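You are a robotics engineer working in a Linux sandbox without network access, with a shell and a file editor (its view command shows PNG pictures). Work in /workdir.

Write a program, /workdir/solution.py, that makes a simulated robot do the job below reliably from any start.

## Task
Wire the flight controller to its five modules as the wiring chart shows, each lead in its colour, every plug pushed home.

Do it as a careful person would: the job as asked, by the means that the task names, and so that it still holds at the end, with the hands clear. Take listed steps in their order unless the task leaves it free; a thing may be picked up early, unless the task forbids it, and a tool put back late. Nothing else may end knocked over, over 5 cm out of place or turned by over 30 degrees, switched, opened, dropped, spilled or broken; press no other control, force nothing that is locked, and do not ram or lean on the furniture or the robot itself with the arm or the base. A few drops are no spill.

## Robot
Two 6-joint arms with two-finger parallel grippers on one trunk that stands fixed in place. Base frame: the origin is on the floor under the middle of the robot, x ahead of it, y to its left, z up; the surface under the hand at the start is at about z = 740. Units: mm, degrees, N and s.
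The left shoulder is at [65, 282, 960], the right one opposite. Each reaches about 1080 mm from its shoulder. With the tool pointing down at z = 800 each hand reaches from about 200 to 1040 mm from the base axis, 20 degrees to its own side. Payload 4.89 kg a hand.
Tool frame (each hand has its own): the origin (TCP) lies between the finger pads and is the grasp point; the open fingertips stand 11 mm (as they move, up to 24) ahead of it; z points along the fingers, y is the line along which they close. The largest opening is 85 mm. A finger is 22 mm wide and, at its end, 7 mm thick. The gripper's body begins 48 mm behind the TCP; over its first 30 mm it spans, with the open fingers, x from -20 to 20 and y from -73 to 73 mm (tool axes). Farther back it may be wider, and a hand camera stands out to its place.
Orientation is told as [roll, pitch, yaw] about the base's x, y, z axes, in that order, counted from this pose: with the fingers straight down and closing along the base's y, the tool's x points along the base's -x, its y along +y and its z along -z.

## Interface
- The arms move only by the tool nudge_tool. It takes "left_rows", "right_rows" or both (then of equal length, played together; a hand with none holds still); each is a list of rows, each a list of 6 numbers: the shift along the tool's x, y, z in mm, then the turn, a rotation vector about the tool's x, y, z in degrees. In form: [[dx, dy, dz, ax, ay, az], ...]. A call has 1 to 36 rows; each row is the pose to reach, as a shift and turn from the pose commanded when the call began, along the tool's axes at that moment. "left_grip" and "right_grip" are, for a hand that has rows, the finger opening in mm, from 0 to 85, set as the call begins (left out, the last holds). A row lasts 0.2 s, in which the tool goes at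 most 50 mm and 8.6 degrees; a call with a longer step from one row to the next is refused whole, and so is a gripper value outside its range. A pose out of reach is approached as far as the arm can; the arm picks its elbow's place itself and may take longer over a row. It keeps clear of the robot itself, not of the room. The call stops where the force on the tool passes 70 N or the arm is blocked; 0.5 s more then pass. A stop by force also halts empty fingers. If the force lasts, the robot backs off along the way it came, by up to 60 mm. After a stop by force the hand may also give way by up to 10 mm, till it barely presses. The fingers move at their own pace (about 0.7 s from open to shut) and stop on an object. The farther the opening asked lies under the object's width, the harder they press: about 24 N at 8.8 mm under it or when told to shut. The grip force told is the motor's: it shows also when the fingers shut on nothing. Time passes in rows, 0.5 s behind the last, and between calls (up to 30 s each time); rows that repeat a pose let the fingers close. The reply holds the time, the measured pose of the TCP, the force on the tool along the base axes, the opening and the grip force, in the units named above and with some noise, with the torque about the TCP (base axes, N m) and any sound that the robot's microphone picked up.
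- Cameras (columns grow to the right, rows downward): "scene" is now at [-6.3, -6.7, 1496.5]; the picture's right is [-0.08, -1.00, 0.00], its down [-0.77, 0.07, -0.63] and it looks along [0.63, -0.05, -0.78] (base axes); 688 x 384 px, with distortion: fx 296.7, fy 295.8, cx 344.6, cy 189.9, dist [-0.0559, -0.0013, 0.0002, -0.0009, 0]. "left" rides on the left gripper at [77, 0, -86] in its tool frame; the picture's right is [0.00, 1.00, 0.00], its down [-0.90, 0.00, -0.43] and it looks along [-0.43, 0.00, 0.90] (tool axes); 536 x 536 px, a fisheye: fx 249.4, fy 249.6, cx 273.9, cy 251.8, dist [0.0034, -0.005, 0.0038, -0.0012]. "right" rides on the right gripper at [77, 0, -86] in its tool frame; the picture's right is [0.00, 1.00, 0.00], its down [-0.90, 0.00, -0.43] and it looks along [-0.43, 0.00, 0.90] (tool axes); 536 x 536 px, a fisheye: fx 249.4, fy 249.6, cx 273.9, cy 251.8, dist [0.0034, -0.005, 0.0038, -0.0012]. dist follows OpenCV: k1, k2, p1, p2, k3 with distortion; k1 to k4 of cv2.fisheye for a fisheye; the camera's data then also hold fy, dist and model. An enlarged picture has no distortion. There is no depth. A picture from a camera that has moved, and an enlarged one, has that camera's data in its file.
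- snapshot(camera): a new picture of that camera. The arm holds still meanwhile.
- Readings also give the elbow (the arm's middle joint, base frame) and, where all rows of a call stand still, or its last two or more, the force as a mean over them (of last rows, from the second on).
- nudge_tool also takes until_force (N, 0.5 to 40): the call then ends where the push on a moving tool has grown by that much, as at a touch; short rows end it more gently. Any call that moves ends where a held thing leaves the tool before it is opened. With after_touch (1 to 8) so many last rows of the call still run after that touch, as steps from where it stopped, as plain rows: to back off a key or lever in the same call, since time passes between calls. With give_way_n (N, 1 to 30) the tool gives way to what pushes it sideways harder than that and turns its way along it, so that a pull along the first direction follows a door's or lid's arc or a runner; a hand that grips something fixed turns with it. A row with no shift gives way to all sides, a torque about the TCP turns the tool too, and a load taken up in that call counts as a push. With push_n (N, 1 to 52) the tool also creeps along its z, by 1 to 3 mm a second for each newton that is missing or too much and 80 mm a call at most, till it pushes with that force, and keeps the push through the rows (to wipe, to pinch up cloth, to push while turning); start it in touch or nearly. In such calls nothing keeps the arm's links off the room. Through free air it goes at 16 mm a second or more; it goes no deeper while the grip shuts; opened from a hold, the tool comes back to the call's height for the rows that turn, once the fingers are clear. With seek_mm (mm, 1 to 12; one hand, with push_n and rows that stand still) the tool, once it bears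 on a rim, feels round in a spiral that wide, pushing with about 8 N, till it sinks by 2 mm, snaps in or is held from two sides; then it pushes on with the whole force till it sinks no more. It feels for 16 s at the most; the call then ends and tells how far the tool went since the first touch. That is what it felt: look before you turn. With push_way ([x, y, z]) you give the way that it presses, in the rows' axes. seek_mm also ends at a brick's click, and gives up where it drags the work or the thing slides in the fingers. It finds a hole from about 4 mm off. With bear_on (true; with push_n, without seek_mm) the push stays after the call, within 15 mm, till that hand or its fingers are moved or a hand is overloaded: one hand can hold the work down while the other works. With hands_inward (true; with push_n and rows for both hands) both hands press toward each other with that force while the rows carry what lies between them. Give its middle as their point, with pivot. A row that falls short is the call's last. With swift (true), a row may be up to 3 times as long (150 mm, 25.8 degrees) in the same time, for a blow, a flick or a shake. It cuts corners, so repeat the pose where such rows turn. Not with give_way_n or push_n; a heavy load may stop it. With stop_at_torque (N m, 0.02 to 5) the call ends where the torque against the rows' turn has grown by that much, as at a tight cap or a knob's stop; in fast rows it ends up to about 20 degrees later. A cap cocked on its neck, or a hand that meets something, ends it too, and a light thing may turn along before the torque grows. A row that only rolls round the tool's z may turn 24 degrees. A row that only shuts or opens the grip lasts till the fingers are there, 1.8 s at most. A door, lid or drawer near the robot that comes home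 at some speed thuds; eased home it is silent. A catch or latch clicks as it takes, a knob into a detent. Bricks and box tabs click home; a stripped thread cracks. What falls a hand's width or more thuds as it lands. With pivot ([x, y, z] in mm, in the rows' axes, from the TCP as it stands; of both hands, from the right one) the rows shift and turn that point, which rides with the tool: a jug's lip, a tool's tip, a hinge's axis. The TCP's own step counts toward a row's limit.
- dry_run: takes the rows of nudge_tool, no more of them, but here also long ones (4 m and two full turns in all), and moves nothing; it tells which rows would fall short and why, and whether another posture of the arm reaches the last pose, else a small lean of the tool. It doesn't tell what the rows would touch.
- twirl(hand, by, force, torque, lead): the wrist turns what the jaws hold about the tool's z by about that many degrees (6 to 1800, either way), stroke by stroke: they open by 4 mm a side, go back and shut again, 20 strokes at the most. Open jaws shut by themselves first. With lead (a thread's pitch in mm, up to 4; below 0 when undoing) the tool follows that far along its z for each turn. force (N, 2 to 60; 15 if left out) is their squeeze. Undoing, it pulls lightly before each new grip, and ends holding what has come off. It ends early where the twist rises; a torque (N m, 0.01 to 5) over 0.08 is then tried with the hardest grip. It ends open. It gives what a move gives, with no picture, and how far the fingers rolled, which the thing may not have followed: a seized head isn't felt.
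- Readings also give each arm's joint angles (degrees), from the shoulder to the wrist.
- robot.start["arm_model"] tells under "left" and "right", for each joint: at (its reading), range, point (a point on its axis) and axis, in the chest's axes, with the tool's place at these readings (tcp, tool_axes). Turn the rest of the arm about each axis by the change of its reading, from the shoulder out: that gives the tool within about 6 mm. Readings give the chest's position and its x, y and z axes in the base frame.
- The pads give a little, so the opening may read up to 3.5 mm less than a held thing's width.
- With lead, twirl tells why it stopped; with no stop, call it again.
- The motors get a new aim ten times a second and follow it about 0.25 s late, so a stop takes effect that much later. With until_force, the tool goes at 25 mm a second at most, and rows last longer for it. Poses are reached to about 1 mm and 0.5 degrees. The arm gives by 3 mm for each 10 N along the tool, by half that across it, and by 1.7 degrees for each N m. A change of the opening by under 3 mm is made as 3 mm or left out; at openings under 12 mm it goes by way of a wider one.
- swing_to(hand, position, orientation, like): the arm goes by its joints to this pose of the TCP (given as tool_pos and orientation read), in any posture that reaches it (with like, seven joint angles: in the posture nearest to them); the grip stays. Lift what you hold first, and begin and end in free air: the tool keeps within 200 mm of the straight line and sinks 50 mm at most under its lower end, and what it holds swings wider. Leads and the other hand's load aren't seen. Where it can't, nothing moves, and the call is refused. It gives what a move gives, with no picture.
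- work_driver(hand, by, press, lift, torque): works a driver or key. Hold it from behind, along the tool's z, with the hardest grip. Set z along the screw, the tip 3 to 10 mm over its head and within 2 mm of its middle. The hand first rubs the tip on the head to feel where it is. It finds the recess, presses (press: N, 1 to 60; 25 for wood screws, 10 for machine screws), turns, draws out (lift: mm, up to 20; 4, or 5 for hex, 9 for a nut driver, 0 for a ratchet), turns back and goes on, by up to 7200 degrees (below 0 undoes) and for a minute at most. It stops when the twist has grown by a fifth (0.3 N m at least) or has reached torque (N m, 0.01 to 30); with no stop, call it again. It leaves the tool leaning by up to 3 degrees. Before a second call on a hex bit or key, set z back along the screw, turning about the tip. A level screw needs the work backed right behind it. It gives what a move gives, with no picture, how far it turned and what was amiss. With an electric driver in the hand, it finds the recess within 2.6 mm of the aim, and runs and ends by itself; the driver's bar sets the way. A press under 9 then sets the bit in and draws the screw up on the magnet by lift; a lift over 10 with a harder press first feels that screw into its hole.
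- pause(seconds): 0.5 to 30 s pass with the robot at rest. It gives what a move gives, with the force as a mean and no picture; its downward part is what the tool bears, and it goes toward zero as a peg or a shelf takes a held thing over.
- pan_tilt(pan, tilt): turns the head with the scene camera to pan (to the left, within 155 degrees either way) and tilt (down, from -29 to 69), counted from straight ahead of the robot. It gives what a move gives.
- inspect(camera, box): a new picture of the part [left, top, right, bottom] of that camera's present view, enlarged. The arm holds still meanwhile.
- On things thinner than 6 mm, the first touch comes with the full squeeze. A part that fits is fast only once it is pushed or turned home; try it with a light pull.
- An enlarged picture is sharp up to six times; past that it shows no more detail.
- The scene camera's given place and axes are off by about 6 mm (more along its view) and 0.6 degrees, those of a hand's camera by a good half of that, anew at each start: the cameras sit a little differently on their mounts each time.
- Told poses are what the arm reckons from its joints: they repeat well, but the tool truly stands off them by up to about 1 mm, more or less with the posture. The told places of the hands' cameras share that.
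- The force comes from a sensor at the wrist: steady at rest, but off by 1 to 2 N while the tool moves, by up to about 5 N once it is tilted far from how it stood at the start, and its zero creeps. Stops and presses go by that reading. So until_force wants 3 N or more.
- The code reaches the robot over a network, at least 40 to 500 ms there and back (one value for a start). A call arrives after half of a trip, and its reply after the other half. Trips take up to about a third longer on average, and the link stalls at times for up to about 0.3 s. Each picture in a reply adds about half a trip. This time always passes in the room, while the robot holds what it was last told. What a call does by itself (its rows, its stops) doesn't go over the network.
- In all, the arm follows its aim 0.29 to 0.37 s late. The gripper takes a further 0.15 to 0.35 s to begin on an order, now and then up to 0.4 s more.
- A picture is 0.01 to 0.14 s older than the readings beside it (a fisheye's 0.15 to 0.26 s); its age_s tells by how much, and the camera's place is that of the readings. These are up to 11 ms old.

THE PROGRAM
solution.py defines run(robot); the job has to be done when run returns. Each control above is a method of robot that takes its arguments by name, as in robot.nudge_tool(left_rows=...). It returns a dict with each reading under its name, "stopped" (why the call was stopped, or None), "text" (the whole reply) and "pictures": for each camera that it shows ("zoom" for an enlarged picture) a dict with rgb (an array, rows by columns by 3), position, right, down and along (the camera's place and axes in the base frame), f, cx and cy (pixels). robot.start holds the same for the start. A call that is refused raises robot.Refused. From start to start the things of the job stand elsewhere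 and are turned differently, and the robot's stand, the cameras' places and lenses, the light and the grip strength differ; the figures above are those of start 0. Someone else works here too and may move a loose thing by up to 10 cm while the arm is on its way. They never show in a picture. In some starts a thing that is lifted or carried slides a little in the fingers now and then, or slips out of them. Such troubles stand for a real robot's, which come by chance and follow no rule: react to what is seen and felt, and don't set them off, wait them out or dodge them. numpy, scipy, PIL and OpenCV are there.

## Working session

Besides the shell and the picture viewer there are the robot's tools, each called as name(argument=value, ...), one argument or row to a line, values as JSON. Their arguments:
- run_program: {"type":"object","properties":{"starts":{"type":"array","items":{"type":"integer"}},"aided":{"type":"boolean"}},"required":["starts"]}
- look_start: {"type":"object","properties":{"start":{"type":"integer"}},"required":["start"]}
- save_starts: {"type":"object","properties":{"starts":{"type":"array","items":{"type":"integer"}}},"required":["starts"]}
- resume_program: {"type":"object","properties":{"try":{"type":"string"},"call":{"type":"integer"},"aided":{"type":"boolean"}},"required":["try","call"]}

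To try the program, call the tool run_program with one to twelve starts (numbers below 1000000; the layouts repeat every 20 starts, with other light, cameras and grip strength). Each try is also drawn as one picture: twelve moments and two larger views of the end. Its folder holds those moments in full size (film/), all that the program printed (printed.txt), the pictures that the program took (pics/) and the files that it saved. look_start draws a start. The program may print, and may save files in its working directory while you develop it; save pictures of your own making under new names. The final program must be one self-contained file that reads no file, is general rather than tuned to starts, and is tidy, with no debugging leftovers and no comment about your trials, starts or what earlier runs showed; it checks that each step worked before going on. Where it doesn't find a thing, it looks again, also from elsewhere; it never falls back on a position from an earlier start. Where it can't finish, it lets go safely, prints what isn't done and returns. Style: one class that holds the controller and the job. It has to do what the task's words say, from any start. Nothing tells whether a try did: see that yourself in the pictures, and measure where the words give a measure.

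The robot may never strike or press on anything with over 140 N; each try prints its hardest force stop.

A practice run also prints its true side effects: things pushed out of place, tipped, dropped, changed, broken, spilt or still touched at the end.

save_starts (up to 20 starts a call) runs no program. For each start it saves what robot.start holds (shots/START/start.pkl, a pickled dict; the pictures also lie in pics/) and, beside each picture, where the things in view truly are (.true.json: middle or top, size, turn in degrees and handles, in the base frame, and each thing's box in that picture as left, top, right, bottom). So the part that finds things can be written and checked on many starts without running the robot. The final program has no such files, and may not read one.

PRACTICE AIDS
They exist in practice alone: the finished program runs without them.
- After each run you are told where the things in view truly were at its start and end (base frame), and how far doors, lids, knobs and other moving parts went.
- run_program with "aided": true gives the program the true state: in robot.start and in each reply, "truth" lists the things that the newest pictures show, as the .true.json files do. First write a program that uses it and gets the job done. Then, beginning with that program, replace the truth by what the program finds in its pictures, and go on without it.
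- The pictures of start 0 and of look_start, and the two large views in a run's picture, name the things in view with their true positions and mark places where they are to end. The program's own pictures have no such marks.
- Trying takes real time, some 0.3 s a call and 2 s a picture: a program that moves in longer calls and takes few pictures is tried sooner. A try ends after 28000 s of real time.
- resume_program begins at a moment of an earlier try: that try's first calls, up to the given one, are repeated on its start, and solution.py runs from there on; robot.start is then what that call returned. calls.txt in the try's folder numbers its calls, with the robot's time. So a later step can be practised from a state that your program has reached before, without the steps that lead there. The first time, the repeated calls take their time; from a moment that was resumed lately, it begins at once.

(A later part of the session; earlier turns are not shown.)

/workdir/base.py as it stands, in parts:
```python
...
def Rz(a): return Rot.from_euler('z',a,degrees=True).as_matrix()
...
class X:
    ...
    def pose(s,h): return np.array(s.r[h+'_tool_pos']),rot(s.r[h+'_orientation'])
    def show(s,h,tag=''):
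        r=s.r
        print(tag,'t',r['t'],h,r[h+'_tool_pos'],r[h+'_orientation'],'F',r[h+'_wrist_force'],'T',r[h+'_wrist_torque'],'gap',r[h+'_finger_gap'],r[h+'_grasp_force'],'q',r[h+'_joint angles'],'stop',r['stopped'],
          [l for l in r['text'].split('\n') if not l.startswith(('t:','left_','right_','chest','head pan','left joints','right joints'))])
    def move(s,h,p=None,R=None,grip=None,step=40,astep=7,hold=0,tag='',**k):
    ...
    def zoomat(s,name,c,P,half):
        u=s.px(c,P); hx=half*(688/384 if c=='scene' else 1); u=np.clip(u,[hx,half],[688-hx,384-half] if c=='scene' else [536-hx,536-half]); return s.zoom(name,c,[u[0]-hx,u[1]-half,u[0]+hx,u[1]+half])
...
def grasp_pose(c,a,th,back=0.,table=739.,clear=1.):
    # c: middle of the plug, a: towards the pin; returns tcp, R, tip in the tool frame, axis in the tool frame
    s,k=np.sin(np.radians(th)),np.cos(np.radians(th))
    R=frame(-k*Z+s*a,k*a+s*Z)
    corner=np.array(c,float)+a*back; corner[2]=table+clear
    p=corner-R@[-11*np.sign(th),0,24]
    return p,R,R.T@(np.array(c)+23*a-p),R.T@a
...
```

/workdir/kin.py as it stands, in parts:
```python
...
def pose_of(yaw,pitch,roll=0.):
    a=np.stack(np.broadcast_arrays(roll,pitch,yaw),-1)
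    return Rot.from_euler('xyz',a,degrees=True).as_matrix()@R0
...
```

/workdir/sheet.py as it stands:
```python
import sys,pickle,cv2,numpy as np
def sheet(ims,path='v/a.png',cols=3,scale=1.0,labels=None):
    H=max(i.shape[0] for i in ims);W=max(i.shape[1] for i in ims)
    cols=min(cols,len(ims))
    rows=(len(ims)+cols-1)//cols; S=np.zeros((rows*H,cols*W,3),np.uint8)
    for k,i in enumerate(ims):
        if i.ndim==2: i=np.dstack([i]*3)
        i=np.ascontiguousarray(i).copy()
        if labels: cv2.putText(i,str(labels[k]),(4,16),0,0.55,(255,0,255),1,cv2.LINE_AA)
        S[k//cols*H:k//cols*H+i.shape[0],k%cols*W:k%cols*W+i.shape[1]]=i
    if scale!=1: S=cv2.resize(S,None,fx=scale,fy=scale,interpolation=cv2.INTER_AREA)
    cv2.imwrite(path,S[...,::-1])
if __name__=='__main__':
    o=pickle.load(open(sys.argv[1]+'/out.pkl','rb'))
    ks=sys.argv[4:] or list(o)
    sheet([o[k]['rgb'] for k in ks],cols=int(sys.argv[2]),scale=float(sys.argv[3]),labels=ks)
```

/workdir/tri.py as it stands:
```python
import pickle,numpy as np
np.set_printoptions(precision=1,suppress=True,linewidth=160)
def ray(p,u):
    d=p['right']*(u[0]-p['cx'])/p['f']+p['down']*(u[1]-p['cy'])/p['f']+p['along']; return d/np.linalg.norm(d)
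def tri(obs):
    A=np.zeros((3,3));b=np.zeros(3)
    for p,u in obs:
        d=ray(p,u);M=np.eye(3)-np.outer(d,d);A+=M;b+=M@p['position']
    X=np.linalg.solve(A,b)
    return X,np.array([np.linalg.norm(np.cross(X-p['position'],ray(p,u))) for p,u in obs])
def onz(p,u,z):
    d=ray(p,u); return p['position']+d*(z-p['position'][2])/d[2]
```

```bash
cd /workdir; cat > exp.py <<'E'
def truth(x,name):
    t=x.robot.snapshot(camera='scene').get('truth') or []
    return [i for i in t if name+' plug' in i['name']]
def glide(x,goals,speed=180,turn=30,grip=None,hold=0,tag=''):
    rows={};n=1
    for h,(p,e) in goals.items():
        p0,R=x.pose(h); e0=np.array(x.r[h+'_orientation'])[::-1]
        n=max(n,np.linalg.norm(p-p0)/speed*5*1.5,np.abs(np.array(e)-e0).sum()/turn*5*1.1)
    n=int(np.ceil(n)); s=np.arange(1,n+1)/n; s=3*s**2-2*s**3
    path={}
    for h,(p,e) in goals.items():
        p0,R=x.pose(h); e0=np.array(x.r[h+'_orientation'])[::-1]
        E=e0+s[:,None]*(np.array(e)-e0); path[h]=(p0+s[:,None]*(p-p0),pose_of(*E.T))
    for i in range(0,n,34):
        kw={}
        for h,(P,Rs) in path.items():
            p0,R=x.pose(h)
            rr=np.c_[(P[i:i+34]-p0)@R,Rot.from_matrix(R.T@Rs[i:i+34]).as_rotvec(degrees=True)].tolist()
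            kw[h+'_rows']=rr+[rr[-1]]*hold
            if grip is not None: kw[h+'_grip']=grip
        x.r=x.robot.nudge_tool(**kw)
        for h in goals: x.show(h,tag); x.cmd[h]=x.pose(h)
def insert(x,h,S,tip,e,name):
    R=pose_of(*e)
    glide(x,{h:(S+4*Z-R@tip,e)},speed=60,hold=1)
    glide(x,{h:(S+2*Z-R@tip,e)},speed=60,hold=1)
    x.zoomat(name,h,S+10*Z,70)
    x.r=x.robot.nudge_tool(**{h+'_rows':[[0]*6]*3},push_n=22,push_way=[float(v) for v in R.T@-Z],seek_mm=4); x.show(h,'SEEK')
    print('   tip z',(x.pose(h)[0]+x.pose(h)[1]@tip-S).round(1))
    x.cmd[h]=x.pose(h); x.move(h,grip=22,hold=2)
    glide(x,{h:(x.pose(h)[0]-R[:,2]*70,e)},speed=80)
def run(robot):
    x=X(robot)
    B=lambda u,v:np.array([596,-50.5,773.])+Rz(-0.3)@[v,-u,0]
    jobs=[('red','right',(-72,0),(0,78),'right'),('blue','right',(36,0),(-72,78),'left'),('white','left',(72,0),(72,78),'right'),('yellow','left',(-36,0),(-144,78),'left'),('green','left',(0,0),(144,78),'right')]
    park={'left':(np.array([520,330,1000.]),[0,0,0]),'right':(np.array([520,-380,1000.]),[0,0,0])}
    for name,P,port,mod,mh in jobs:
        Q='left' if P=='right' else 'right'; sg={'left':1,'right':-1}
        T=sorted(truth(x,name),key=lambda t:abs(t['centre'][0]-620)); c=np.array(T[0]['centre']); c2=np.array(T[1]['centre'])
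        a=Rz(T[0]['yaw'])@[0,-sg[P],0]; th=55
        p,R,tip,ax=grasp_pose(c,a,th,back=-5); e=[T[0]['yaw']+90*sg[P],th,0]
        glide(x,{P:(p+70*Z,e)},grip=28)
        glide(x,{P:(p+1*Z,e)},speed=80,hold=1)
        tip=x.pose(P)[1].T@(c+23*a-x.pose(P)[0]); tip[1]=0
        x.move(P,grip=0,hold=3)
        glide(x,{P:(np.r_[(p+c2-c)[:2],1170],e)},speed=120)
        sock={h:(B(*mod),[-90*sg[h],-35,0]) if h==mh else (B(*port),[0,-35,0]) for h in (P,Q)}
        eq=sock[Q][1]; Rq=pose_of(*eq); spot=np.array([450,-50,830.])
        glide(x,{P:(np.array([450,-50-sg[P]*15,1190.]),[90*sg[P],th,0]),Q:(spot-Rq[:,2]*130+20*Z,eq)},speed=100)
        for k in range(4):
            T=sorted(truth(x,name),key=lambda t:t['centre'][2]); print('   ',T[0]['centre'],T[0]['tilt'],T[-1]['centre']); x.r=robot.pause(seconds=2.1)
        c=np.array(T[0]['centre']); tq=np.array([-2.,0,13])+Rq.T@-Z*26
        pq=c-23*Z-Rq@tq
        glide(x,{Q:(pq-Rq[:,2]*60,eq)},grip=50); glide(x,{Q:(pq,eq)},speed=80,hold=1)
        x.move(Q,grip=0,hold=4)
        c=np.array(sorted(truth(x,name),key=lambda t:t['centre'][2])[0]['centre']); tq=x.pose(Q)[1].T@(c-23*Z-x.pose(Q)[0]); tq[1]=0
        x.zoomat(name+'q',Q,c,70)
        S=sock[Q][0]; away=np.array([0,sg[P]*60,0])
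        glide(x,{Q:(S+90*Z-Rq@tq,eq),P:(S+away+370*Z,[90*sg[P],th,0])},speed=120)
        glide(x,{Q:(S+30*Z-Rq@tq,eq),P:(S+away+290*Z,[90*sg[P],th,0])},speed=120)
        insert(x,Q,S,tq,eq,name+'1')
        glide(x,{Q:park[Q]})
        S,ep=sock[P]; Rp=pose_of(*ep)
        glide(x,{P:(S+170*Z-Rp@tip,ep)})
        glide(x,{P:(S+30*Z-Rp@tip,ep)},speed=100)
        insert(x,P,S,tip,ep,name+'2')
        glide(x,{P:park[P]})
        x.zoomat(name+'s','scene',B(0,60),42)
E
cat base.py kin.py exp.py > solution.py
```

```text
(no output)
```

run_program(
  starts=[0],
  aided=true,
)

```text
start 0: the program ran to its end; ended at 514 s after 193 calls; force stops 0; side effects: none; picture: runs/008_start0/film.png
truly, at the start (base frame, mm): red lead middle [445.0, -399.0, 743.0]; red plug middle [475.0, -291.0, 746.0], turned -27.0 degrees; red plug middle [514.0, -311.0, 746.0], turned -27.0 degrees; yellow lead middle [700.0, 336.0, 743.0]; yellow plug middle [660.0, 231.0, 746.0], turned -10.0 degrees; yellow plug middle [704.0, 224.0, 746.0], turned -10.0 degrees; green lead middle [547.0, 286.0, 743.0]; green plug middle [523.0, 176.0, 746.0], turned -1.0 degrees; green plug middle [567.0, 176.0, 746.0], turned -1.0 degrees; blue lead middle [804.0, -372.0, 743.0]; blue plug middle [757.0, -270.0, 746.0], turned 14.0 degrees; blue plug middle [800.0, -260.0, 746.0], turned 14.0 degrees; white lead middle [778.0, 322.0, 743.0]; white plug middle [780.0, 210.0, 746.0], turned 12.0 degrees; white plug middle [823.0, 220.0, 746.0], turned 12.0 degrees
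truly, at the end (base frame, mm): red lead middle [675.0, 25.0, 809.0]; red plug middle [596.0, 22.0, 787.0], turned 114.0 degrees; red plug middle [674.0, -49.0, 787.0], turned 113.0 degrees; yellow lead middle [634.0, 47.0, 816.0]; yellow plug middle [674.0, 94.0, 787.0], turned 113.0 degrees; yellow plug middle [596.0, -14.0, 787.0], turned 110.0 degrees; green lead middle [640.0, -127.0, 886.0]; green plug middle [674.0, -193.0, 792.0], turned 115.0 degrees; green plug middle [596.0, -50.0, 787.0], turned -158.0 degrees; blue lead middle [666.0, -63.0, 819.0]; blue plug middle [596.0, -86.0, 787.0], turned 22.0 degrees; blue plug middle [673.0, 21.0, 788.0], turned 108.0 degrees; white lead middle [640.0, -83.0, 878.0]; white plug middle [595.0, -122.0, 788.0], turned -156.0 degrees; white plug middle [674.0, -122.0, 788.0], turned 110.0 degrees
two sides; the commanded pose is now the measured one ['the right tool went since the first touch: [-1.7, 1.0, -3.7]', 'stopped in row 3 (right hand): it sank and bears again, or is held from two sides; the commanded pose is now the measured one']
   tip z [ 0.6  1.4 -4.7]
 t 477.7 right [672.1, -189.1, 805.3] [-3.1, -33.8, 91.6] F [1.1, -1.2, -0.8] T [0.21, 0.12, 0.08] gap 22.4 0.0 q [-3.6, 35.2, 0.0, 105.1, 140.6, 56.1, -94.1] stop None []
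 t 480.0 right [672.3, -229.4, 862.2] [0.0, -34.8, 89.9] F [1.5, -0.4, -1.4] T [0.15, 0.18, 0.1] gap 22.4 0.0 q [-7.7, 29.2, 0.0, 102.5, 126.5, 55.6, -99.2] stop None []
 t 485.6 right [520.1, -380.5, 999.1] [0.2, 0.1, 0.2] F [0.1, -0.2, 0.0] T [0.05, 0.01, 0.0] gap 22.4 0.0 q [-12.0, -3.1, 0.0, 114.4, 111.2, 89.8, -12.3] stop None []
 t 493.3 left [577.6, -50.6, 984.8] [-0.1, -35.0, 0.1] F [-1.2, -2.3, 0.3] T [0.27, -0.06, 0.17] gap 12.8 23.5 q [38.3, 24.0, 0.0, 99.1, 151.9, 110.8, 33.0] stop None []
 t 496.4 left [578.2, -50.5, 843.8] [-0.1, -35.1, 0.1] F [-1.9, -2.2, 0.9] T [0.25, -0.09, 0.17] gap 12.8 23.7 q [38.3, 37.0, 0.0, 104.2, 170.1, 110.8, 33.0] stop None []
 t 498.4 left [578.0, -50.2, 818.3] [-0.1, -35.0, 0.1] F [-1.8, -2.4, 1.0] T [0.27, -0.07, 0.19] gap 12.8 24.5 q [38.3, 39.8, 0.0, 104.4, 173.1, 110.8, 33.0] stop None []
 t 499.7 left [577.8, -50.4, 816.4] [0.5, -35.1, -0.3] F [-2.0, -2.2, 0.7] T [0.25, -0.12, 0.18] gap 12.8 23.7 q [38.4, 40.1, 0.0, 104.2, 172.9, 111.2, 32.9] stop None []
SEEK t 505.2 left [578.0, -50.2, 805.3] [-0.4, -38.0, -0.3] F [-2.2, -2.8, 1.3] T [0.28, -0.09, 0.2] gap 12.8 23.9 q [38.8, 42.3, 0.0, 105.4, 179.3, 112.2, 32.0] stop stopped in row 3 (left hand): it sank and bears again, or is held from two sides; the commanded pose is now the measured one ['the left tool went since the first touch: [-0.4, 0.5, -7.8]', 'heard: snap', 'stopped in row 3 (left hand): it sank and bears again, or is held from two sides; the commanded pose is now the measured one']
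   tip z [ 2.2 -0.1 -7.9]
 t 507.1 left [578.0, -50.2, 805.4] [-0.4, -38.0, -0.3] F [-1.8, -2.4, 0.7] T [0.28, -0.11, 0.2] gap 22.1 0.0 q [38.8, 42.2, 0.0, 105.4, 179.3, 112.2, 32.0] stop None []
 t 509.4 left [538.1, -50.1, 862.4] [0.4, -35.0, -0.3] F [-1.5, -2.3, 0.1] T [0.28, -0.12, 0.16] gap 22.1 0.1 q [40.9, 32.6, 0.0, 108.2, 168.5, 112.2, 35.2] stop None []
 t 513.7 left [520.0, 330.2, 998.4] [-0.1, 0.2, 0.0] F [-1.0, -0.2, -0.1] T [0.06, -0.14, -0.01] gap 22.1 0.0 q [-5.6, -2.0, 0.0, 113.5, 111.3, 89.9, -5.7] stop None []
```

```bash
cd /workdir; python3 sheet.py runs/008_start0 4 0.6;  grep -E "SEEK|^   |stop [^N]|None \[['\"]" runs/008_start0/printed.txt | sed 's/ q \[[^]]*\]//; s/ T \[[^]]*\]//' | cut -c1-330
```

```text
    [427.0, -131.0, 826.0] 6 [450.0, -16.0, 1173.0]
    [449.0, -70.0, 818.0] 5 [450.0, -16.0, 1173.0]
    [457.0, -51.0, 819.0] 8 [450.0, -16.0, 1173.0]
    [440.0, -101.0, 820.0] 1 [450.0, -16.0, 1173.0]
SEEK t 61.4 left [581.2, 21.1, 801.2] [0.2, -37.7, 0.6] F [-1.0, -1.7, 2.2] gap 12.8 23.5 stop stopped in row 3 (left hand): it sank and bears again, or is held from two sides; the commanded pose is now the measured one ['the left tool went since the first touch: [-1.3, -0.4, -7.8]', 'heard: snap', 'stopped in row 3 (left hand):
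   tip z [ 0.5 -0.1 -9. ]
SEEK t 93.2 right [674.2, -69.2, 804.2] [-0.3, -38.5, 91.0] F [0.8, 0.2, 0.4] gap 12.8 23.8 stop stopped in row 3 (right hand): it sank and bears again, or is held from two sides; the commanded pose is now the measured one ['the right tool went since the first touch: [0.0, -1.0, -8.2]', 'heard: snap', 'stopped in row 3 (right ha
   tip z [ 0.1  1.8 -9.7]
    [452.0, -113.0, 821.0] 2 [449.0, -19.0, 1173.0]
    [443.0, -41.0, 820.0] 11 [449.0, -19.0, 1173.0]
    [461.0, -93.0, 819.0] 2 [449.0, -19.0, 1173.0]
    [462.0, -116.0, 822.0] 3 [449.0, -19.0, 1173.0]
SEEK t 165.0 left [673.5, 4.5, 801.0] [-0.5, -32.3, -89.0] F [-1.5, -1.0, 3.7] gap 12.5 23.8 stop stopped in row 3 (left hand): it sank and bears again, or is held from two sides; the commanded pose is now the measured one ['the left tool went since the first touch: [-0.8, -0.1, -8.9]', 'heard: snap', 'stopped in row 3 (left han
   tip z [-1.4  1.2 -7.7]
SEEK t 194.5 right [576.8, -86.3, 802.1] [0.5, -38.9, -0.9] F [-2.0, -1.7, 1.3] gap 12.8 23.8 stop stopped in row 3 (right hand): it sank and bears again, or is held from two sides; the commanded pose is now the measured one ['the right tool went since the first touch: [-0.8, 0.5, -8.4]', 'heard: snap', 'stopped in row 3 (right 
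   tip z [  1.7   0.3 -10.6]
    [439.0, 11.0, 821.0] 3 [450.0, -84.0, 1172.0]
    [459.0, -38.0, 818.0] 6 [450.0, -84.0, 1172.0]
    [464.0, -34.0, 818.0] 6 [450.0, -84.0, 1172.0]
    [456.0, -18.0, 818.0] 3 [450.0, -84.0, 1172.0]
SEEK t 270.0 right [673.2, -131.9, 799.5] [-1.5, -36.9, 91.6] F [1.2, 0.4, 1.6] gap 13.1 24.1 stop stopped in row 3 (right hand): it sank and bears again, or is held from two sides; the commanded pose is now the measured one ['the right tool went since the first touch: [-1.0, -1.0, -7.3]', 'heard: snap', 'stopped in row 3 (right
   tip z [ 0.2  1.3 -8.5]
SEEK t 299.5 left [577.3, -122.8, 805.9] [-0.1, -38.0, 0.2] F [-1.3, -2.4, 2.0] gap 12.8 23.7 stop stopped in row 3 (left hand): it sank and bears again, or is held from two sides; the commanded pose is now the measured one ['the left tool went since the first touch: [-1.0, 0.3, -7.4]', 'heard: snap', 'stopped in row 3 (left han
   tip z [ 1.5 -0.3 -7.7]
    [466.0, 12.0, 818.0] 3 [453.0, -84.0, 1171.0]
    [464.0, 24.0, 820.0] 4 [453.0, -84.0, 1171.0]
    [455.0, -44.0, 814.0] 7 [453.0, -84.0, 1171.0]
    [448.0, -37.0, 814.0] 6 [453.0, -84.0, 1171.0]
SEEK t 368.6 right [574.3, -14.1, 799.1] [-0.1, -39.3, -0.7] F [-1.4, -2.3, 2.9] gap 12.8 24.0 stop stopped in row 3 (right hand): it sank and bears again, or is held from two sides; the commanded pose is now the measured one ['the right tool went since the first touch: [-1.0, 0.0, -8.6]', 'heard: snap', 'stopped in row 3 (right
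   tip z [ 1.5  0.  -9.1]
SEEK t 401.0 left [674.8, 112.3, 804.9] [-0.2, -38.6, -90.1] F [-0.8, -1.3, 3.5] gap 12.8 23.8 stop stopped in row 3 (left hand): it sank and bears again, or is held from two sides; the commanded pose is now the measured one ['the left tool went since the first touch: [-0.2, 1.0, -8.0]', 'heard: snap', 'stopped in row 3 (left ha
   tip z [-0.1 -1.4 -8.5]
    [449.0, 34.0, 824.0] 6 [451.0, -84.0, 1172.0]
    [446.0, 3.0, 819.0] 0 [451.0, -84.0, 1172.0]
    [441.0, -59.0, 819.0] 10 [451.0, -84.0, 1172.0]
    [456.0, -9.0, 818.0] 2 [451.0, -84.0, 1172.0]
SEEK t 475.7 right [672.1, -189.0, 805.3] [-3.2, -33.7, 91.6] F [1.4, -1.3, 0.3] gap 12.8 24.2 stop stopped in row 3 (right hand): it sank and bears again, or is held from two sides; the commanded pose is now the measured one ['the right tool went since the first touch: [-1.7, 1.0, -3.7]', 'stopped in row 3 (right hand): it sank
   tip z [ 0.6  1.4 -4.7]
SEEK t 505.2 left [578.0, -50.2, 805.3] [-0.4, -38.0, -0.3] F [-2.2, -2.8, 1.3] gap 12.8 23.9 stop stopped in row 3 (left hand): it sank and bears again, or is held from two sides; the commanded pose is now the measured one ['the left tool went since the first touch: [-0.4, 0.5, -7.8]', 'heard: snap', 'stopped in row 3 (left han
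   tip z [ 2.2 -0.1 -7.9]
```

View /workdir/v/a.png

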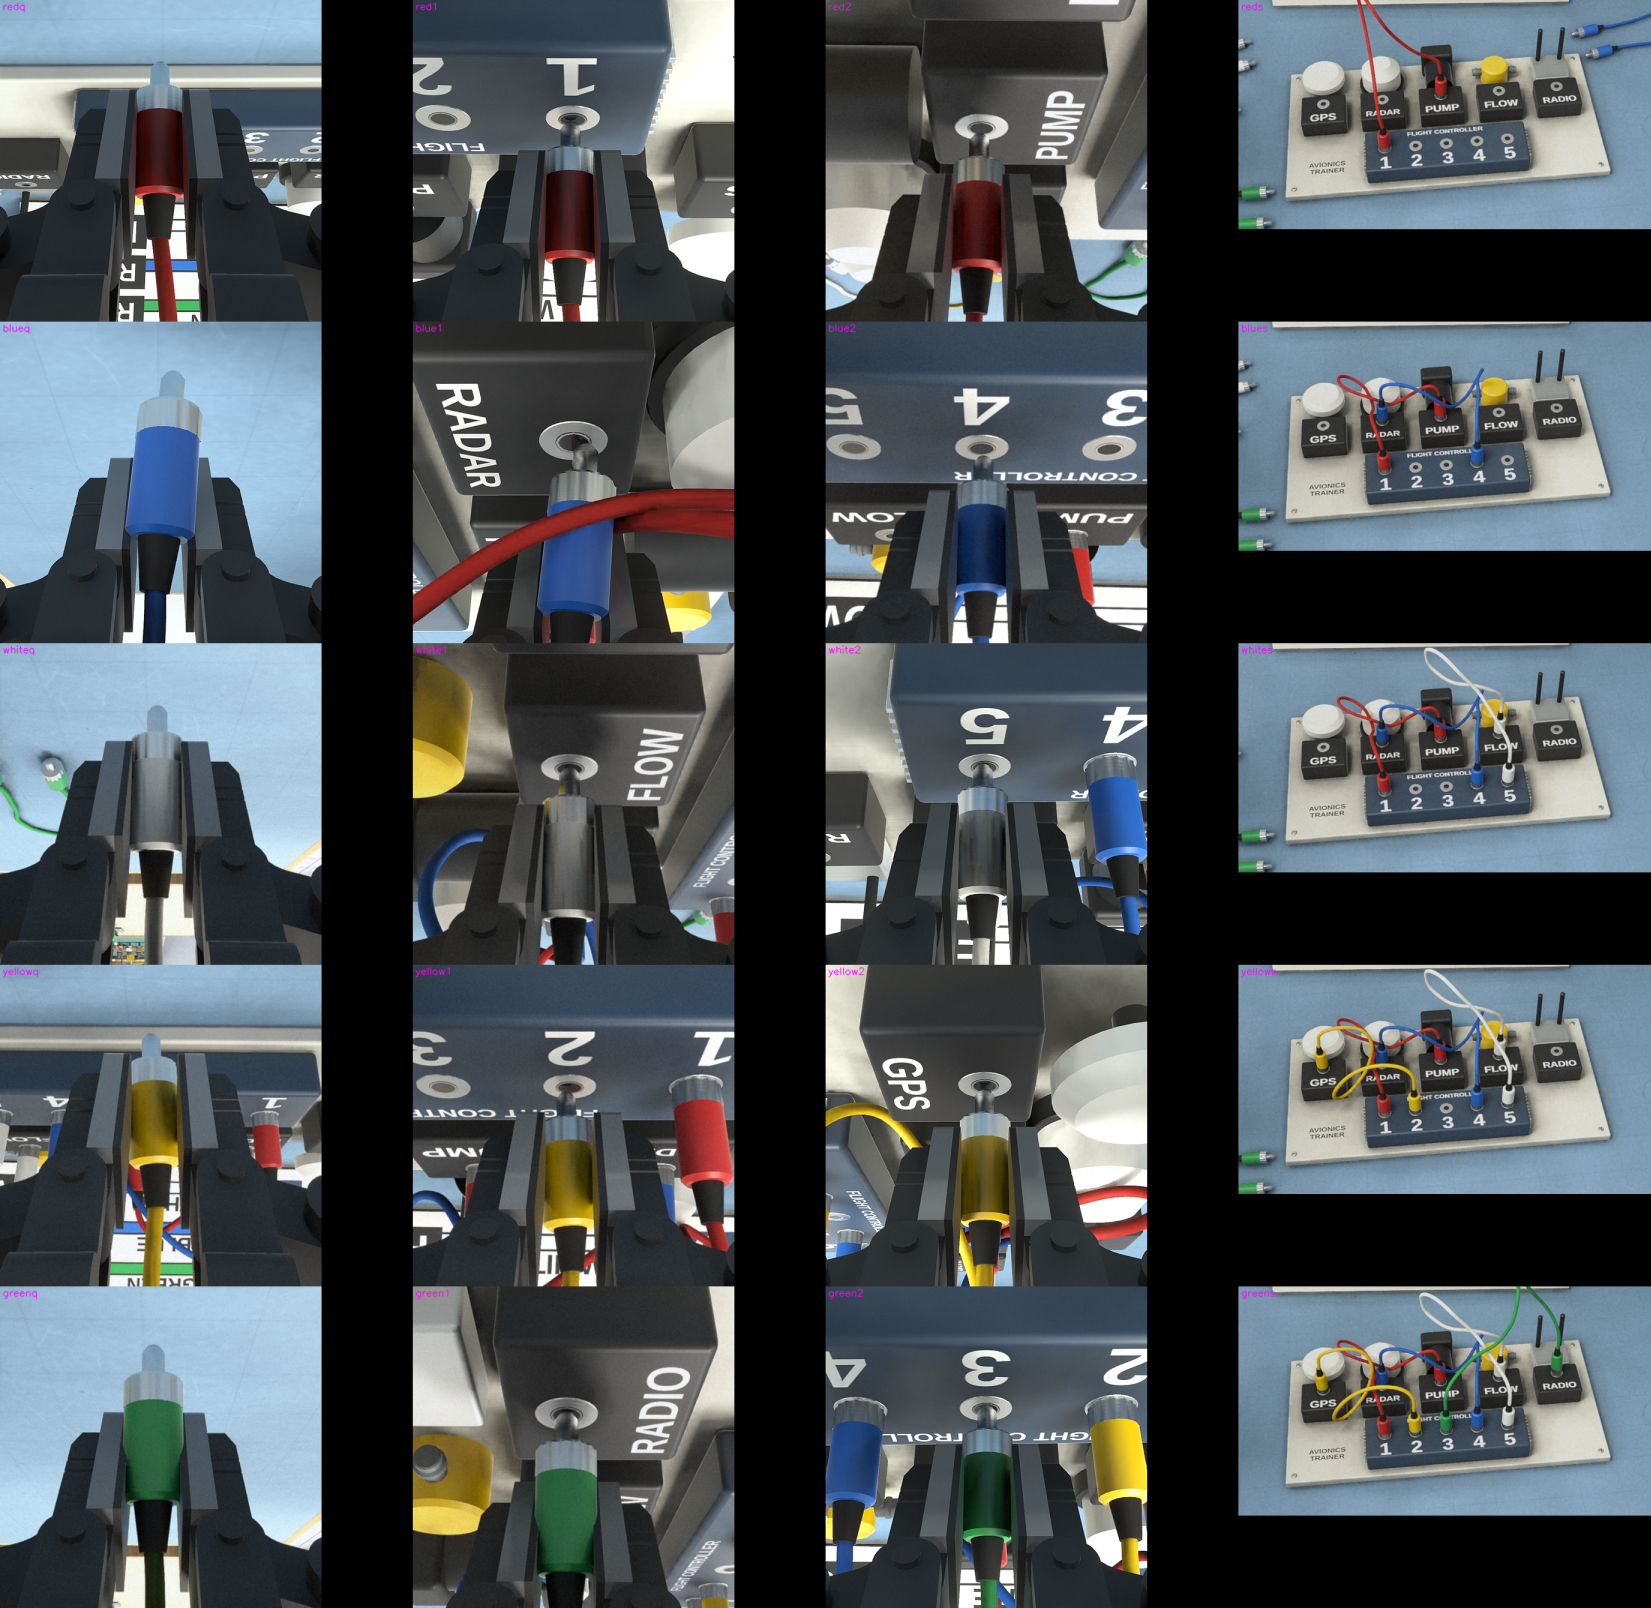

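```bash
cd /workdir
cp exp.py exp008.py; sed -n '1,/^def insert/p' exp008.py | head -n -1 > helpers.py
cat > exp.py <<'E'
def run(robot):
    x=X(robot)
    th=55; P='left'; name='green'
    T=sorted(truth(x,name),key=lambda t:abs(t['centre'][0]-620)); c=np.array(T[0]['centre']); c2=np.array(T[1]['centre'])
    a=Rz(T[0]['yaw'])@[0,-1,0]
    glide(x,{'right':(np.array([480,-330,1000.]),[0,0,0])})
    R=pose_of(0,-25.5); glide(x,{P:(c+130*Z-R@[77,0,-86],[0,-25.5,0])},hold=2)
    x.zoomat('prof',P,c,50)
    p,R,tip,ax=grasp_pose(c,a,th,back=-5); e=[T[0]['yaw']+90,th,0]
    glide(x,{P:(p+70*Z,e)},grip=26)
    glide(x,{P:(p+1*Z,e)},speed=80,hold=1)
    tip=x.pose(P)[1].T@(c+23*a-x.pose(P)[0]); tip[1]=0
    x.move(P,grip=0,hold=3)
    top=np.r_[(c2+23*a+(p-c)+38*a)[:2],1100]
    glide(x,{P:(top,e)},speed=150)
    glide(x,{P:(top+60*Z,e)},speed=40)
    for k in range(3):
        T=sorted(truth(x,name),key=lambda t:t['centre'][2]); print('   ',T[0]['centre'],T[0]['tilt'],T[-1]['centre']); 
    glide(x,{P:(np.array([450,-65,1160.]),[90,th,0])},speed=100)
    for k in range(3):
        T=sorted(truth(x,name),key=lambda t:t['centre'][2]); print('   ',T[0]['centre'],T[0]['tilt'],T[-1]['centre']); 
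    z0=1160-(T[0]['centre'][2]-762)
    glide(x,{P:(np.array([450,-65,z0-5]),[90,th,0])},speed=40,hold=4)
    T=sorted(truth(x,name),key=lambda t:t['centre'][2]); print('   ',T[0]['centre'],T[0]['tilt'],T[-1]['centre']); 
    glide(x,{P:(np.array([450,-65,z0+10]),[90,th,0])},speed=5)
    for k in range(4):
        T=sorted(truth(x,name),key=lambda t:t['centre'][2]); print('   ',T[0]['centre'],T[0]['tilt'],T[-1]['centre']); 
    c=np.array(T[0]['centre']); eq=[90,-35,0]; Rq=pose_of(*eq); Q='right'
    tq=np.array([0.,0,14])+Rq.T@-Z*27; pq=c-23*Z-Rq@tq
    glide(x,{Q:(pq-Rq[:,2]*40+[0,-30,0],eq)},grip=50,hold=2); x.zoomat('hang',Q,c,50);x.zoomat('hang2',Q,c,50)
    glide(x,{Q:(pq,eq)},speed=80,hold=1);x.zoomat('hang3',Q,c,60)
    x.move(Q,grip=0,hold=4);x.zoomat('held',Q,c,60)
    c=np.array(sorted(truth(x,name),key=lambda t:t['centre'][2])[0]['centre']); tq=x.pose(Q)[1].T@(c-23*Z-x.pose(Q)[0]); tq[1]=0; print('tq',tq,c)
    S=np.array([674,-121.5,774.])
    glide(x,{Q:(c+120*Z,eq)})
    glide(x,{Q:(S+60*Z-Rq@tq,eq),P:(S+[0,60,320],[90,th,0])},speed=120)
    glide(x,{P:(S+[0,60,270],[90,th,0])},speed=120)
    for off,dp,dr in [((0,0),0,0),((0,2),0,0),((0,-3),0,0),((3,0),0,0),((0,0),5,0),((0,0),-9,0),((0,0),0,6)]:
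        e=[90,-35+dp,dr]; R=pose_of(*e)
        glide(x,{Q:(S+[*off,5]-R@tq,e)},speed=60,hold=1); glide(x,{Q:(S+[*off,3]-R@tq,e)},speed=60,hold=2)
        f0=np.array(x.r['right_wrist_force']); print('== trial',off,dp,dr)
        for d in [-6]+[-4]*5+[4]*3+[2.5]*6+[6]:
            R=x.pose(Q)[1]; row=[float(v) for v in R.T@Z*d]+[0,0,0]
            x.r=robot.nudge_tool(right_rows=[[v*.5 for v in row],row,row]); pp,R=x.pose(Q)
            print('  >',d,(pp+R@tq-S).round(1),(x.r['right_wrist_force']-f0).round(1),x.r['right_orientation'],[l for l in x.r['text'].split('\n') if 'heard' in l])
        x.zoomat(f't{off}{dp}{dr}',Q,S+15*Z,60)
E
cat base.py kin.py helpers.py exp.py > solution.py
```

```text
(no output)
```

run_program(
  starts=[0],
  aided=true,
)

```text
start 0: the program ran to its end; ended at 265 s after 167 calls; force stops 0; side effects: av green lead a is still touched; av green lead b is still touched; picture: runs/009_start0/film.png
truly, at the start (base frame, mm): red lead middle [445.0, -399.0, 743.0]; red plug middle [475.0, -291.0, 746.0], turned -27.0 degrees; red plug middle [514.0, -311.0, 746.0], turned -27.0 degrees; yellow lead middle [700.0, 336.0, 743.0]; yellow plug middle [660.0, 231.0, 746.0], turned -10.0 degrees; yellow plug middle [704.0, 224.0, 746.0], turned -10.0 degrees; green lead middle [547.0, 286.0, 743.0]; green plug middle [523.0, 176.0, 746.0], turned -1.0 degrees; green plug middle [567.0, 176.0, 746.0], turned -1.0 degrees; blue lead middle [804.0, -372.0, 743.0]; blue plug middle [757.0, -270.0, 746.0], turned 14.0 degrees; blue plug middle [800.0, -260.0, 746.0], turned 14.0 degrees; white lead middle [778.0, 322.0, 743.0]; white plug middle [780.0, 210.0, 746.0], turned 12.0 degrees; white plug middle [823.0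, 220.0, 746.0], turned 12.0 degrees
truly, at the end (base frame, mm): red lead middle [445.0, -399.0, 743.0]; red plug middle [475.0, -291.0, 746.0], turned -27.0 degrees; red plug middle [514.0, -311.0, 746.0], turned -27.0 degrees; yellow lead middle [700.0, 336.0, 743.0]; yellow plug middle [660.0, 231.0, 746.0], turned -10.0 degrees; yellow plug middle [704.0, 224.0, 746.0], turned -10.0 degrees; green lead middle [707.0, -31.0, 926.0]; green plug middle [678.0, -121.0, 816.0], turned 117.0 degrees; green plug middle [674.0, -80.0, 1026.0], turned 0.0 degrees; blue lead middle [804.0, -372.0, 743.0]; blue plug middle [757.0, -270.0, 746.0], turned 14.0 degrees; blue plug middle [800.0, -260.0, 746.0], turned 14.0 degrees; white lead middle [778.0, 322.0, 743.0]; white plug middle [780.0, 210.0, 746.0], turned 12.0 degrees; white plug middle [823.0, 220.0, 746.0], turned 12.0 degrees; wiring chart middle [978.0, -46.0, 873.0], turned -95.0 degrees
3, 0.16, 0.16] gap 12.8 24.1 q [-1.6, 38.1, 0.0, 102.5, 138.9, 46.1, -91.7] stop None []
== trial (0, 0) -9 0
  > -6 [ 0.1 -0.4 -2.9] [ 0.2 -0.2  0. ] [0.6, -43.9, 89.2] []
  > -4 [-0.1 -0.1 -7. ] [ 0.1 -0.1  0. ] [0.6, -43.9, 89.2] []
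  > -4 [ 0.  -0.  -9.6] [-0.5 -0.3  3.6] [0.6, -44.0, 89.2] []
  > -4 [ 0.1  0.  -9.6] [-3.1 -0.1 12.6] [0.4, -44.5, 89.4] []
  > -4 [ 0.1  0.1 -9.6] [-5.8  0.4 22.1] [0.4, -44.8, 89.5] []
  > -4 [ 0.1  0.2 -9.8] [-7.5  0.8 31.2] [0.2, -45.1, 89.8] []
  > 4 [ 0.2  0.1 -9.9] [-5.4  0.6 22.5] [0.2, -44.8, 89.8] []
  > 4 [ 0.2  0.1 -9.9] [-2.8  0.3 12.7] [0.3, -44.5, 89.7] []
  > 4 [ 0.2  0.  -9.8] [-0.5  0.   2.8] [0.3, -44.2, 89.6] []
  > 2.5 [ 0.3 -0.1 -9. ] [ 0.1 -0.3 -0.7] [0.4, -44.1, 89.5] []
  > 2.5 [ 0.1  0.2 -5.9] [ 0.1 -0.5 -0.3] [0.4, -44.1, 89.5] []
  > 2.5 [ 0.3 -0.  -4. ] [ 0.3 -0.1 -0.5] [0.4, -44.1, 89.5] []
  > 2.5 [ 0.2 -0.  -1.2] [ 0.3 -0.1 -1.2] [0.4, -44.1, 89.5] []
  > 2.5 [ 0.3 -0.   0.9] [ 0.2  0.4 -1.2] [0.4, -44.1, 89.5] []
  > 2.5 [0.1 0.1 4. ] [-0.3  0.1 -1. ] [0.4, -44.1, 89.5] []
  > 6 [ 0.2 -0.9  9.9] [-0.1  0.1 -0.8] [0.4, -44.1, 89.5] []
 t 238.3 right [676.6, -128.5, 818.2] [6.1, -34.9, 90.0] F [0.9, -0.1, -1.2] T [0.1, 0.09, 0.07] gap 12.8 23.4 q [1.7, 38.0, 0.0, 95.3, 127.1, 55.1, -92.1] stop None []
 t 239.8 right [679.1, -128.7, 815.5] [6.1, -35.0, 89.9] F [1.7, 0.1, -0.8] T [0.01, 0.18, 0.13] gap 12.8 23.9 q [1.7, 38.5, 0.0, 94.9, 127.3, 55.0, -92.1] stop None []
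== trial (0, 0) 0 6
  > -6 [ 0.8  0.6 -3.2] [-0.4  0.   0. ] [6.1, -35.0, 89.9] []
  > -4 [ 1.   0.6 -7.2] [ 0.2  0.2 -0.1] [6.1, -35.0, 90.0] []
  > -4 [  1.3   0.5 -10.5] [0.2 0.7 1.8] [6.0, -35.0, 90.0] []
  > -4 [  1.2   0.5 -10.5] [-2.4  0.7 12.9] [6.1, -35.2, 90.0] []
  > -4 [  1.3   0.5 -10.5] [-5.   1.  22.7] [6.1, -35.4, 90.0] []
  > -4 [  1.4   0.7 -10.8] [-7.3  1.5 31.2] [6.1, -35.6, 90.0] []
  > 4 [  1.3   0.6 -10.9] [-5.6  1.7 22.5] [6.1, -35.4, 89.9] []
  > 4 [  1.3   0.6 -10.9] [-2.9  1.2 13.1] [6.1, -35.2, 89.9] []
  > 4 [  1.3   0.6 -10.8] [0.  0.7 2.9] [6.1, -35.1, 89.9] []
  > 2.5 [ 0.6 -0.5 -9. ] [ 0.2 -0.4 -0.3] [6.1, -35.0, 90.0] []
  > 2.5 [ 0.9 -0.4 -7. ] [-0.1 -0.2 -0.1] [6.1, -35.0, 90.0] []
  > 2.5 [ 0.7 -0.3 -3.7] [-0.4 -0.1 -0.7] [6.1, -35.0, 90.0] []
  > 2.5 [ 0.9 -0.1 -1.7] [-0.1  0.  -0.6] [6.1, -35.0, 90.0] []
  > 2.5 [ 0.7 -0.3  1. ] [-0.4  0.  -0.8] [6.1, -35.0, 90.0] []
  > 2.5 [ 0.5 -0.3  2.8] [-0.3  0.  -0.6] [6.1, -35.0, 90.0] []
  > 6 [ 0.7 -0.2  9.1] [-0.1  0.  -0.3] [6.1, -35.0, 90.0] []
```

```bash
cd /workdir; python3 sheet.py runs/009_start0 4 0.7;  grep -E "^   |^tq|^==" runs/009_start0/printed.txt | cut -c1-130; python3 - <<'E'
import re
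out=[]
for l in open('runs/009_start0/printed.txt'):
    if l.startswith('=='): out.append('\n'+l.strip())
    m=re.match(r'  > (\S+) \[(.*?)\] \[(.*?)\] (\[.*?\]) (.*)',l)
    if m:
        p=m[2].split();f=m[3].split(); out.append(f"z{p[2]}/F{f[2]}"+(f"({p[0]},{p[1]}|{f[0]},{f[1]})" if len(out)%17 in (1,3,6) else '')+('SNAP' if 'snap' in m[5] else m[5] if 'heard' in m[5] else ''))
print(' '.join(out))
E
```

```text
    [525.0, 193.0, 791.0] 2 [521.0, 115.0, 1143.0]
    [511.0, 179.0, 790.0] 4 [521.0, 115.0, 1142.0]
    [524.0, 203.0, 791.0] 1 [521.0, 115.0, 1142.0]
    [440.0, -21.0, 788.0] 4 [449.0, -83.0, 1142.0]
    [446.0, -8.0, 789.0] 1 [449.0, -83.0, 1142.0]
    [444.0, -13.0, 789.0] 3 [449.0, -83.0, 1142.0]
    [447.0, -13.0, 763.0] 5 [450.0, -83.0, 1110.0]
    [444.0, -13.0, 772.0] 2 [450.0, -83.0, 1126.0]
    [444.0, -13.0, 772.0] 2 [450.0, -83.0, 1126.0]
    [444.0, -13.0, 772.0] 2 [450.0, -83.0, 1126.0]
    [444.0, -13.0, 772.0] 2 [450.0, -83.0, 1126.0]
tq [16.05573421  0.         36.47557958] [444. -13. 772.]
== trial (0, 0) 0 0
== trial (0, 2) 0 0
== trial (0, -3) 0 0
== trial (3, 0) 0 0
== trial (0, 0) 5 0
== trial (0, 0) -9 0
== trial (0, 0) 0 6

== trial (0, 0) 0 0 z-1./F3.8(-0.,0.7|-2.5,1.8) z-3.4/F8.2 z-5.4/F12.7(-0.2,0.7|-3.1,2.5) z-9.9/F13.4SNAP z-9.9/F21.9 z-10.3/F30.4(0.3,0.5|-7.4,3.) z-10.4/F19.8 z-10.4/F12.8 z-10.3/F3.7 z-10.3/F-5.4 z-8.6/F-8.3 z-1.8/F0.7['heard: pop'] z-0.8/F0.6 z1.4/F-0.3 z3.9/F0. z10./F-0.5 
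== trial (0, 2) 0 0 z-1.4/F1.9(-0.2,0.7|-1.3,-2.1) z-3.8/F6.5 z-5.8/F10.9(-0.1,0.6|-3.2,-2.7) z-10.5/F9.5SNAP z-10.4/F19.2 z-10.5/F28.5(0.1,0.7|-8.6,-4.4) z-10.5/F19.1 z-10.5/F10.1 z-10.5/F0.5 z-10.4/F-3.5 z-9.4/F-9. z-6.6/F-9.2 z-0.9/F-1.6['heard: pop'] z1.5/F-1.3 z4.2/F-1.3 z10.2/F-1.5 
== trial (0, -3) 0 0 z-1.1/F4.3(-0.,-3.3|-1.5,0.5) z-1.1/F14. z-1.1/F23.4(0.1,-3.2|-6.2,0.7) z-1.4/F31.8 z-8./F25.5 z-10.1/F30.3(1.,-3.3|-4.7,-0.5) z-10.2/F21.7 z-10.1/F12.3 z-10.2/F3.3 z-8.2/F-0.3 z-6.2/F-0.2 z-3.3/F-0.3 z-1.2/F-0.7 z1.4/F-0.1 z3.6/F0.2 z9.4/F-0.5 
== trial (3, 0) 0 0 z-2.9/F0.(2.7,-0.5|0.3,0.5) z-7.1/F-0.2 z-10.2/F2.6(2.9,-0.3|0.9,0.7) z-10.2/F10.7 z-10.1/F19.7 z-10.2/F29.1(3.1,-0.2|-6.6,-0.7) z-10.2/F22.5 z-10.2/F13.2 z-10.3/F3.8 z-8.4/F-0.1 z-6.1/F-0.6 z-3.2/F-0.7 z-1.3/F-0.8 z1.5/F-0.7 z3.4/F-0.9 z10./F-0.7 
== trial (0, 0) 5 0 z-2.9/F0.4(-0.,-0.5|-0.4,-0.2) z-7.3/F0. z-11./F0.3(0.1,-0.4|-0.1,0.2) z-12.9/F6.2 z-13.4/F16. z-13.4/F23.4(0.1,1.7|-4.6,4.8) z-13.4/F14.3 z-13.4/F5.3 z-10.9/F2.1 z-9.1/F-0.4 z-6.4/F-0.5 z-3.3/F-0.5 z-1.6/F-0.4 z1./F-0.9 z3.8/F-0.7 z10.4/F-1. 
== trial (0, 0) -9 0 z-2.9/F0.(0.1,-0.4|0.2,-0.2) z-7./F0. z-9.6/F3.6(0.,-0.|-0.5,-0.3) z-9.6/F12.6 z-9.6/F22.1 z-9.8/F31.2(0.1,0.2|-7.5,0.8) z-9.9/F22.5 z-9.9/F12.7 z-9.8/F2.8 z-9./F-0.7 z-5.9/F-0.3 z-4./F-0.5 z-1.2/F-1.2 z0.9/F-1.2 z4./F-1. z9.9/F-0.8 
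== trial (0, 0) 0 6 z-3.2/F0.(0.8,0.6|-0.4,0.) z-7.2/F-0.1 z-10.5/F1.8(1.3,0.5|0.2,0.7) z-10.5/F12.9 z-10.5/F22.7 z-10.8/F31.2(1.4,0.7|-7.3,1.5) z-10.9/F22.5 z-10.9/F13.1 z-10.8/F2.9 z-9./F-0.3 z-7./F-0.1 z-3.7/F-0.7 z-1.7/F-0.6 z1./F-0.8 z2.8/F-0.6 z9.1/F-0.3
```

View /workdir/v/a.png

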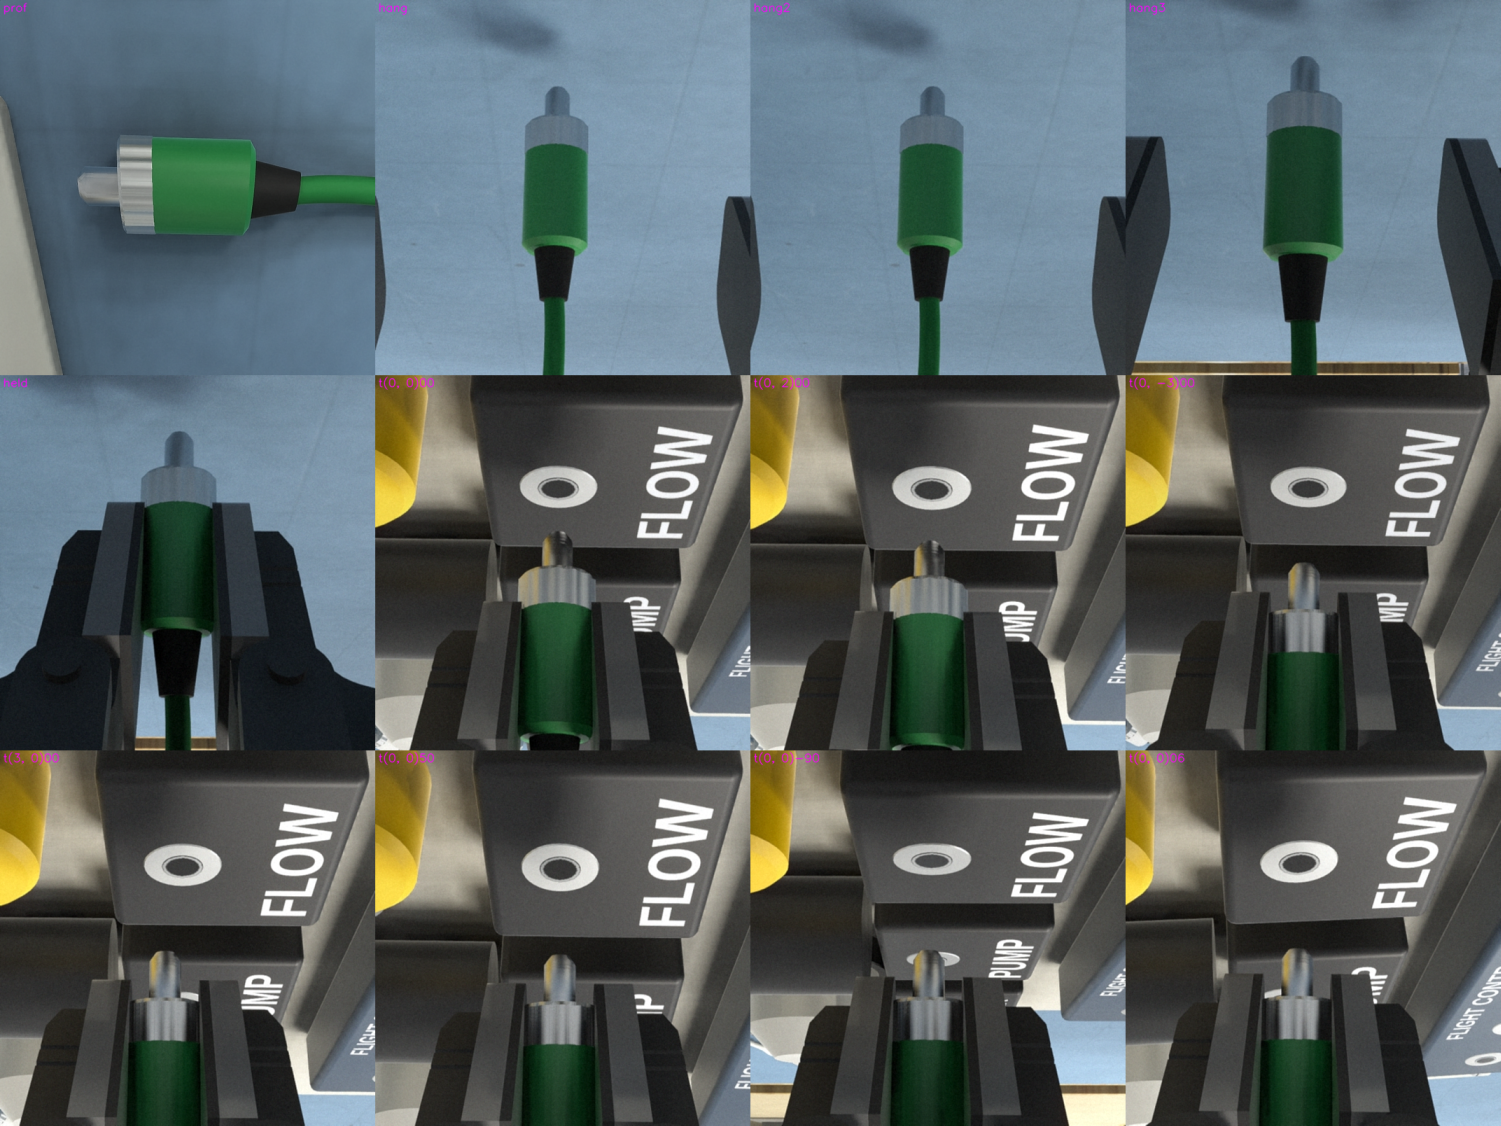

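```bash
cd /workdir
python3 - <<'E'
from tri import *
import cv2
o=pickle.load(open('runs/009_start0/out.pkl','rb'))
p=o['prof']
# rectify on plane z=746, 20 px/mm
c=np.array([567.,176,746]); a=np.array([np.sin(np.radians(-1)),-1,0]); b=np.array([1,-a[0]*-1,0.]); b=np.cross([0,0,1],a)
s,t=np.meshgrid(np.arange(-30,34,.05),np.arange(-11,11,.05))
P=c-s[...,None]*a+t[...,None]*b-p['position']
u=p['cx']+p['f']*(P@p['right'])/(P@p['along']); v=p['cy']+p['f']*(P@p['down'])/(P@p['along'])
im=cv2.remap(p['rgb'],u.astype('f'),v.astype('f'),cv2.INTER_CUBIC)
for k in range(0,1280,20): cv2.line(im,(k,0),(k,12 if k%100 else 30),(255,255,0))
for k in range(0,440,20): cv2.line(im,(0,k),(12 if k%100 else 30,k),(255,255,0))
h=o['hang3']['rgb']; h=cv2.resize(np.rot90(h)[170:370,:536].copy(),None,fx=1280/536,fy=1280/536,interpolation=cv2.INTER_CUBIC)
cv2.imwrite('v/a.png',np.vstack([im,h[:,:1280]])[...,::-1]); print(p['position'],p['f'])
E
```

```text
[566.3 175.7 877. ] 577.2
```

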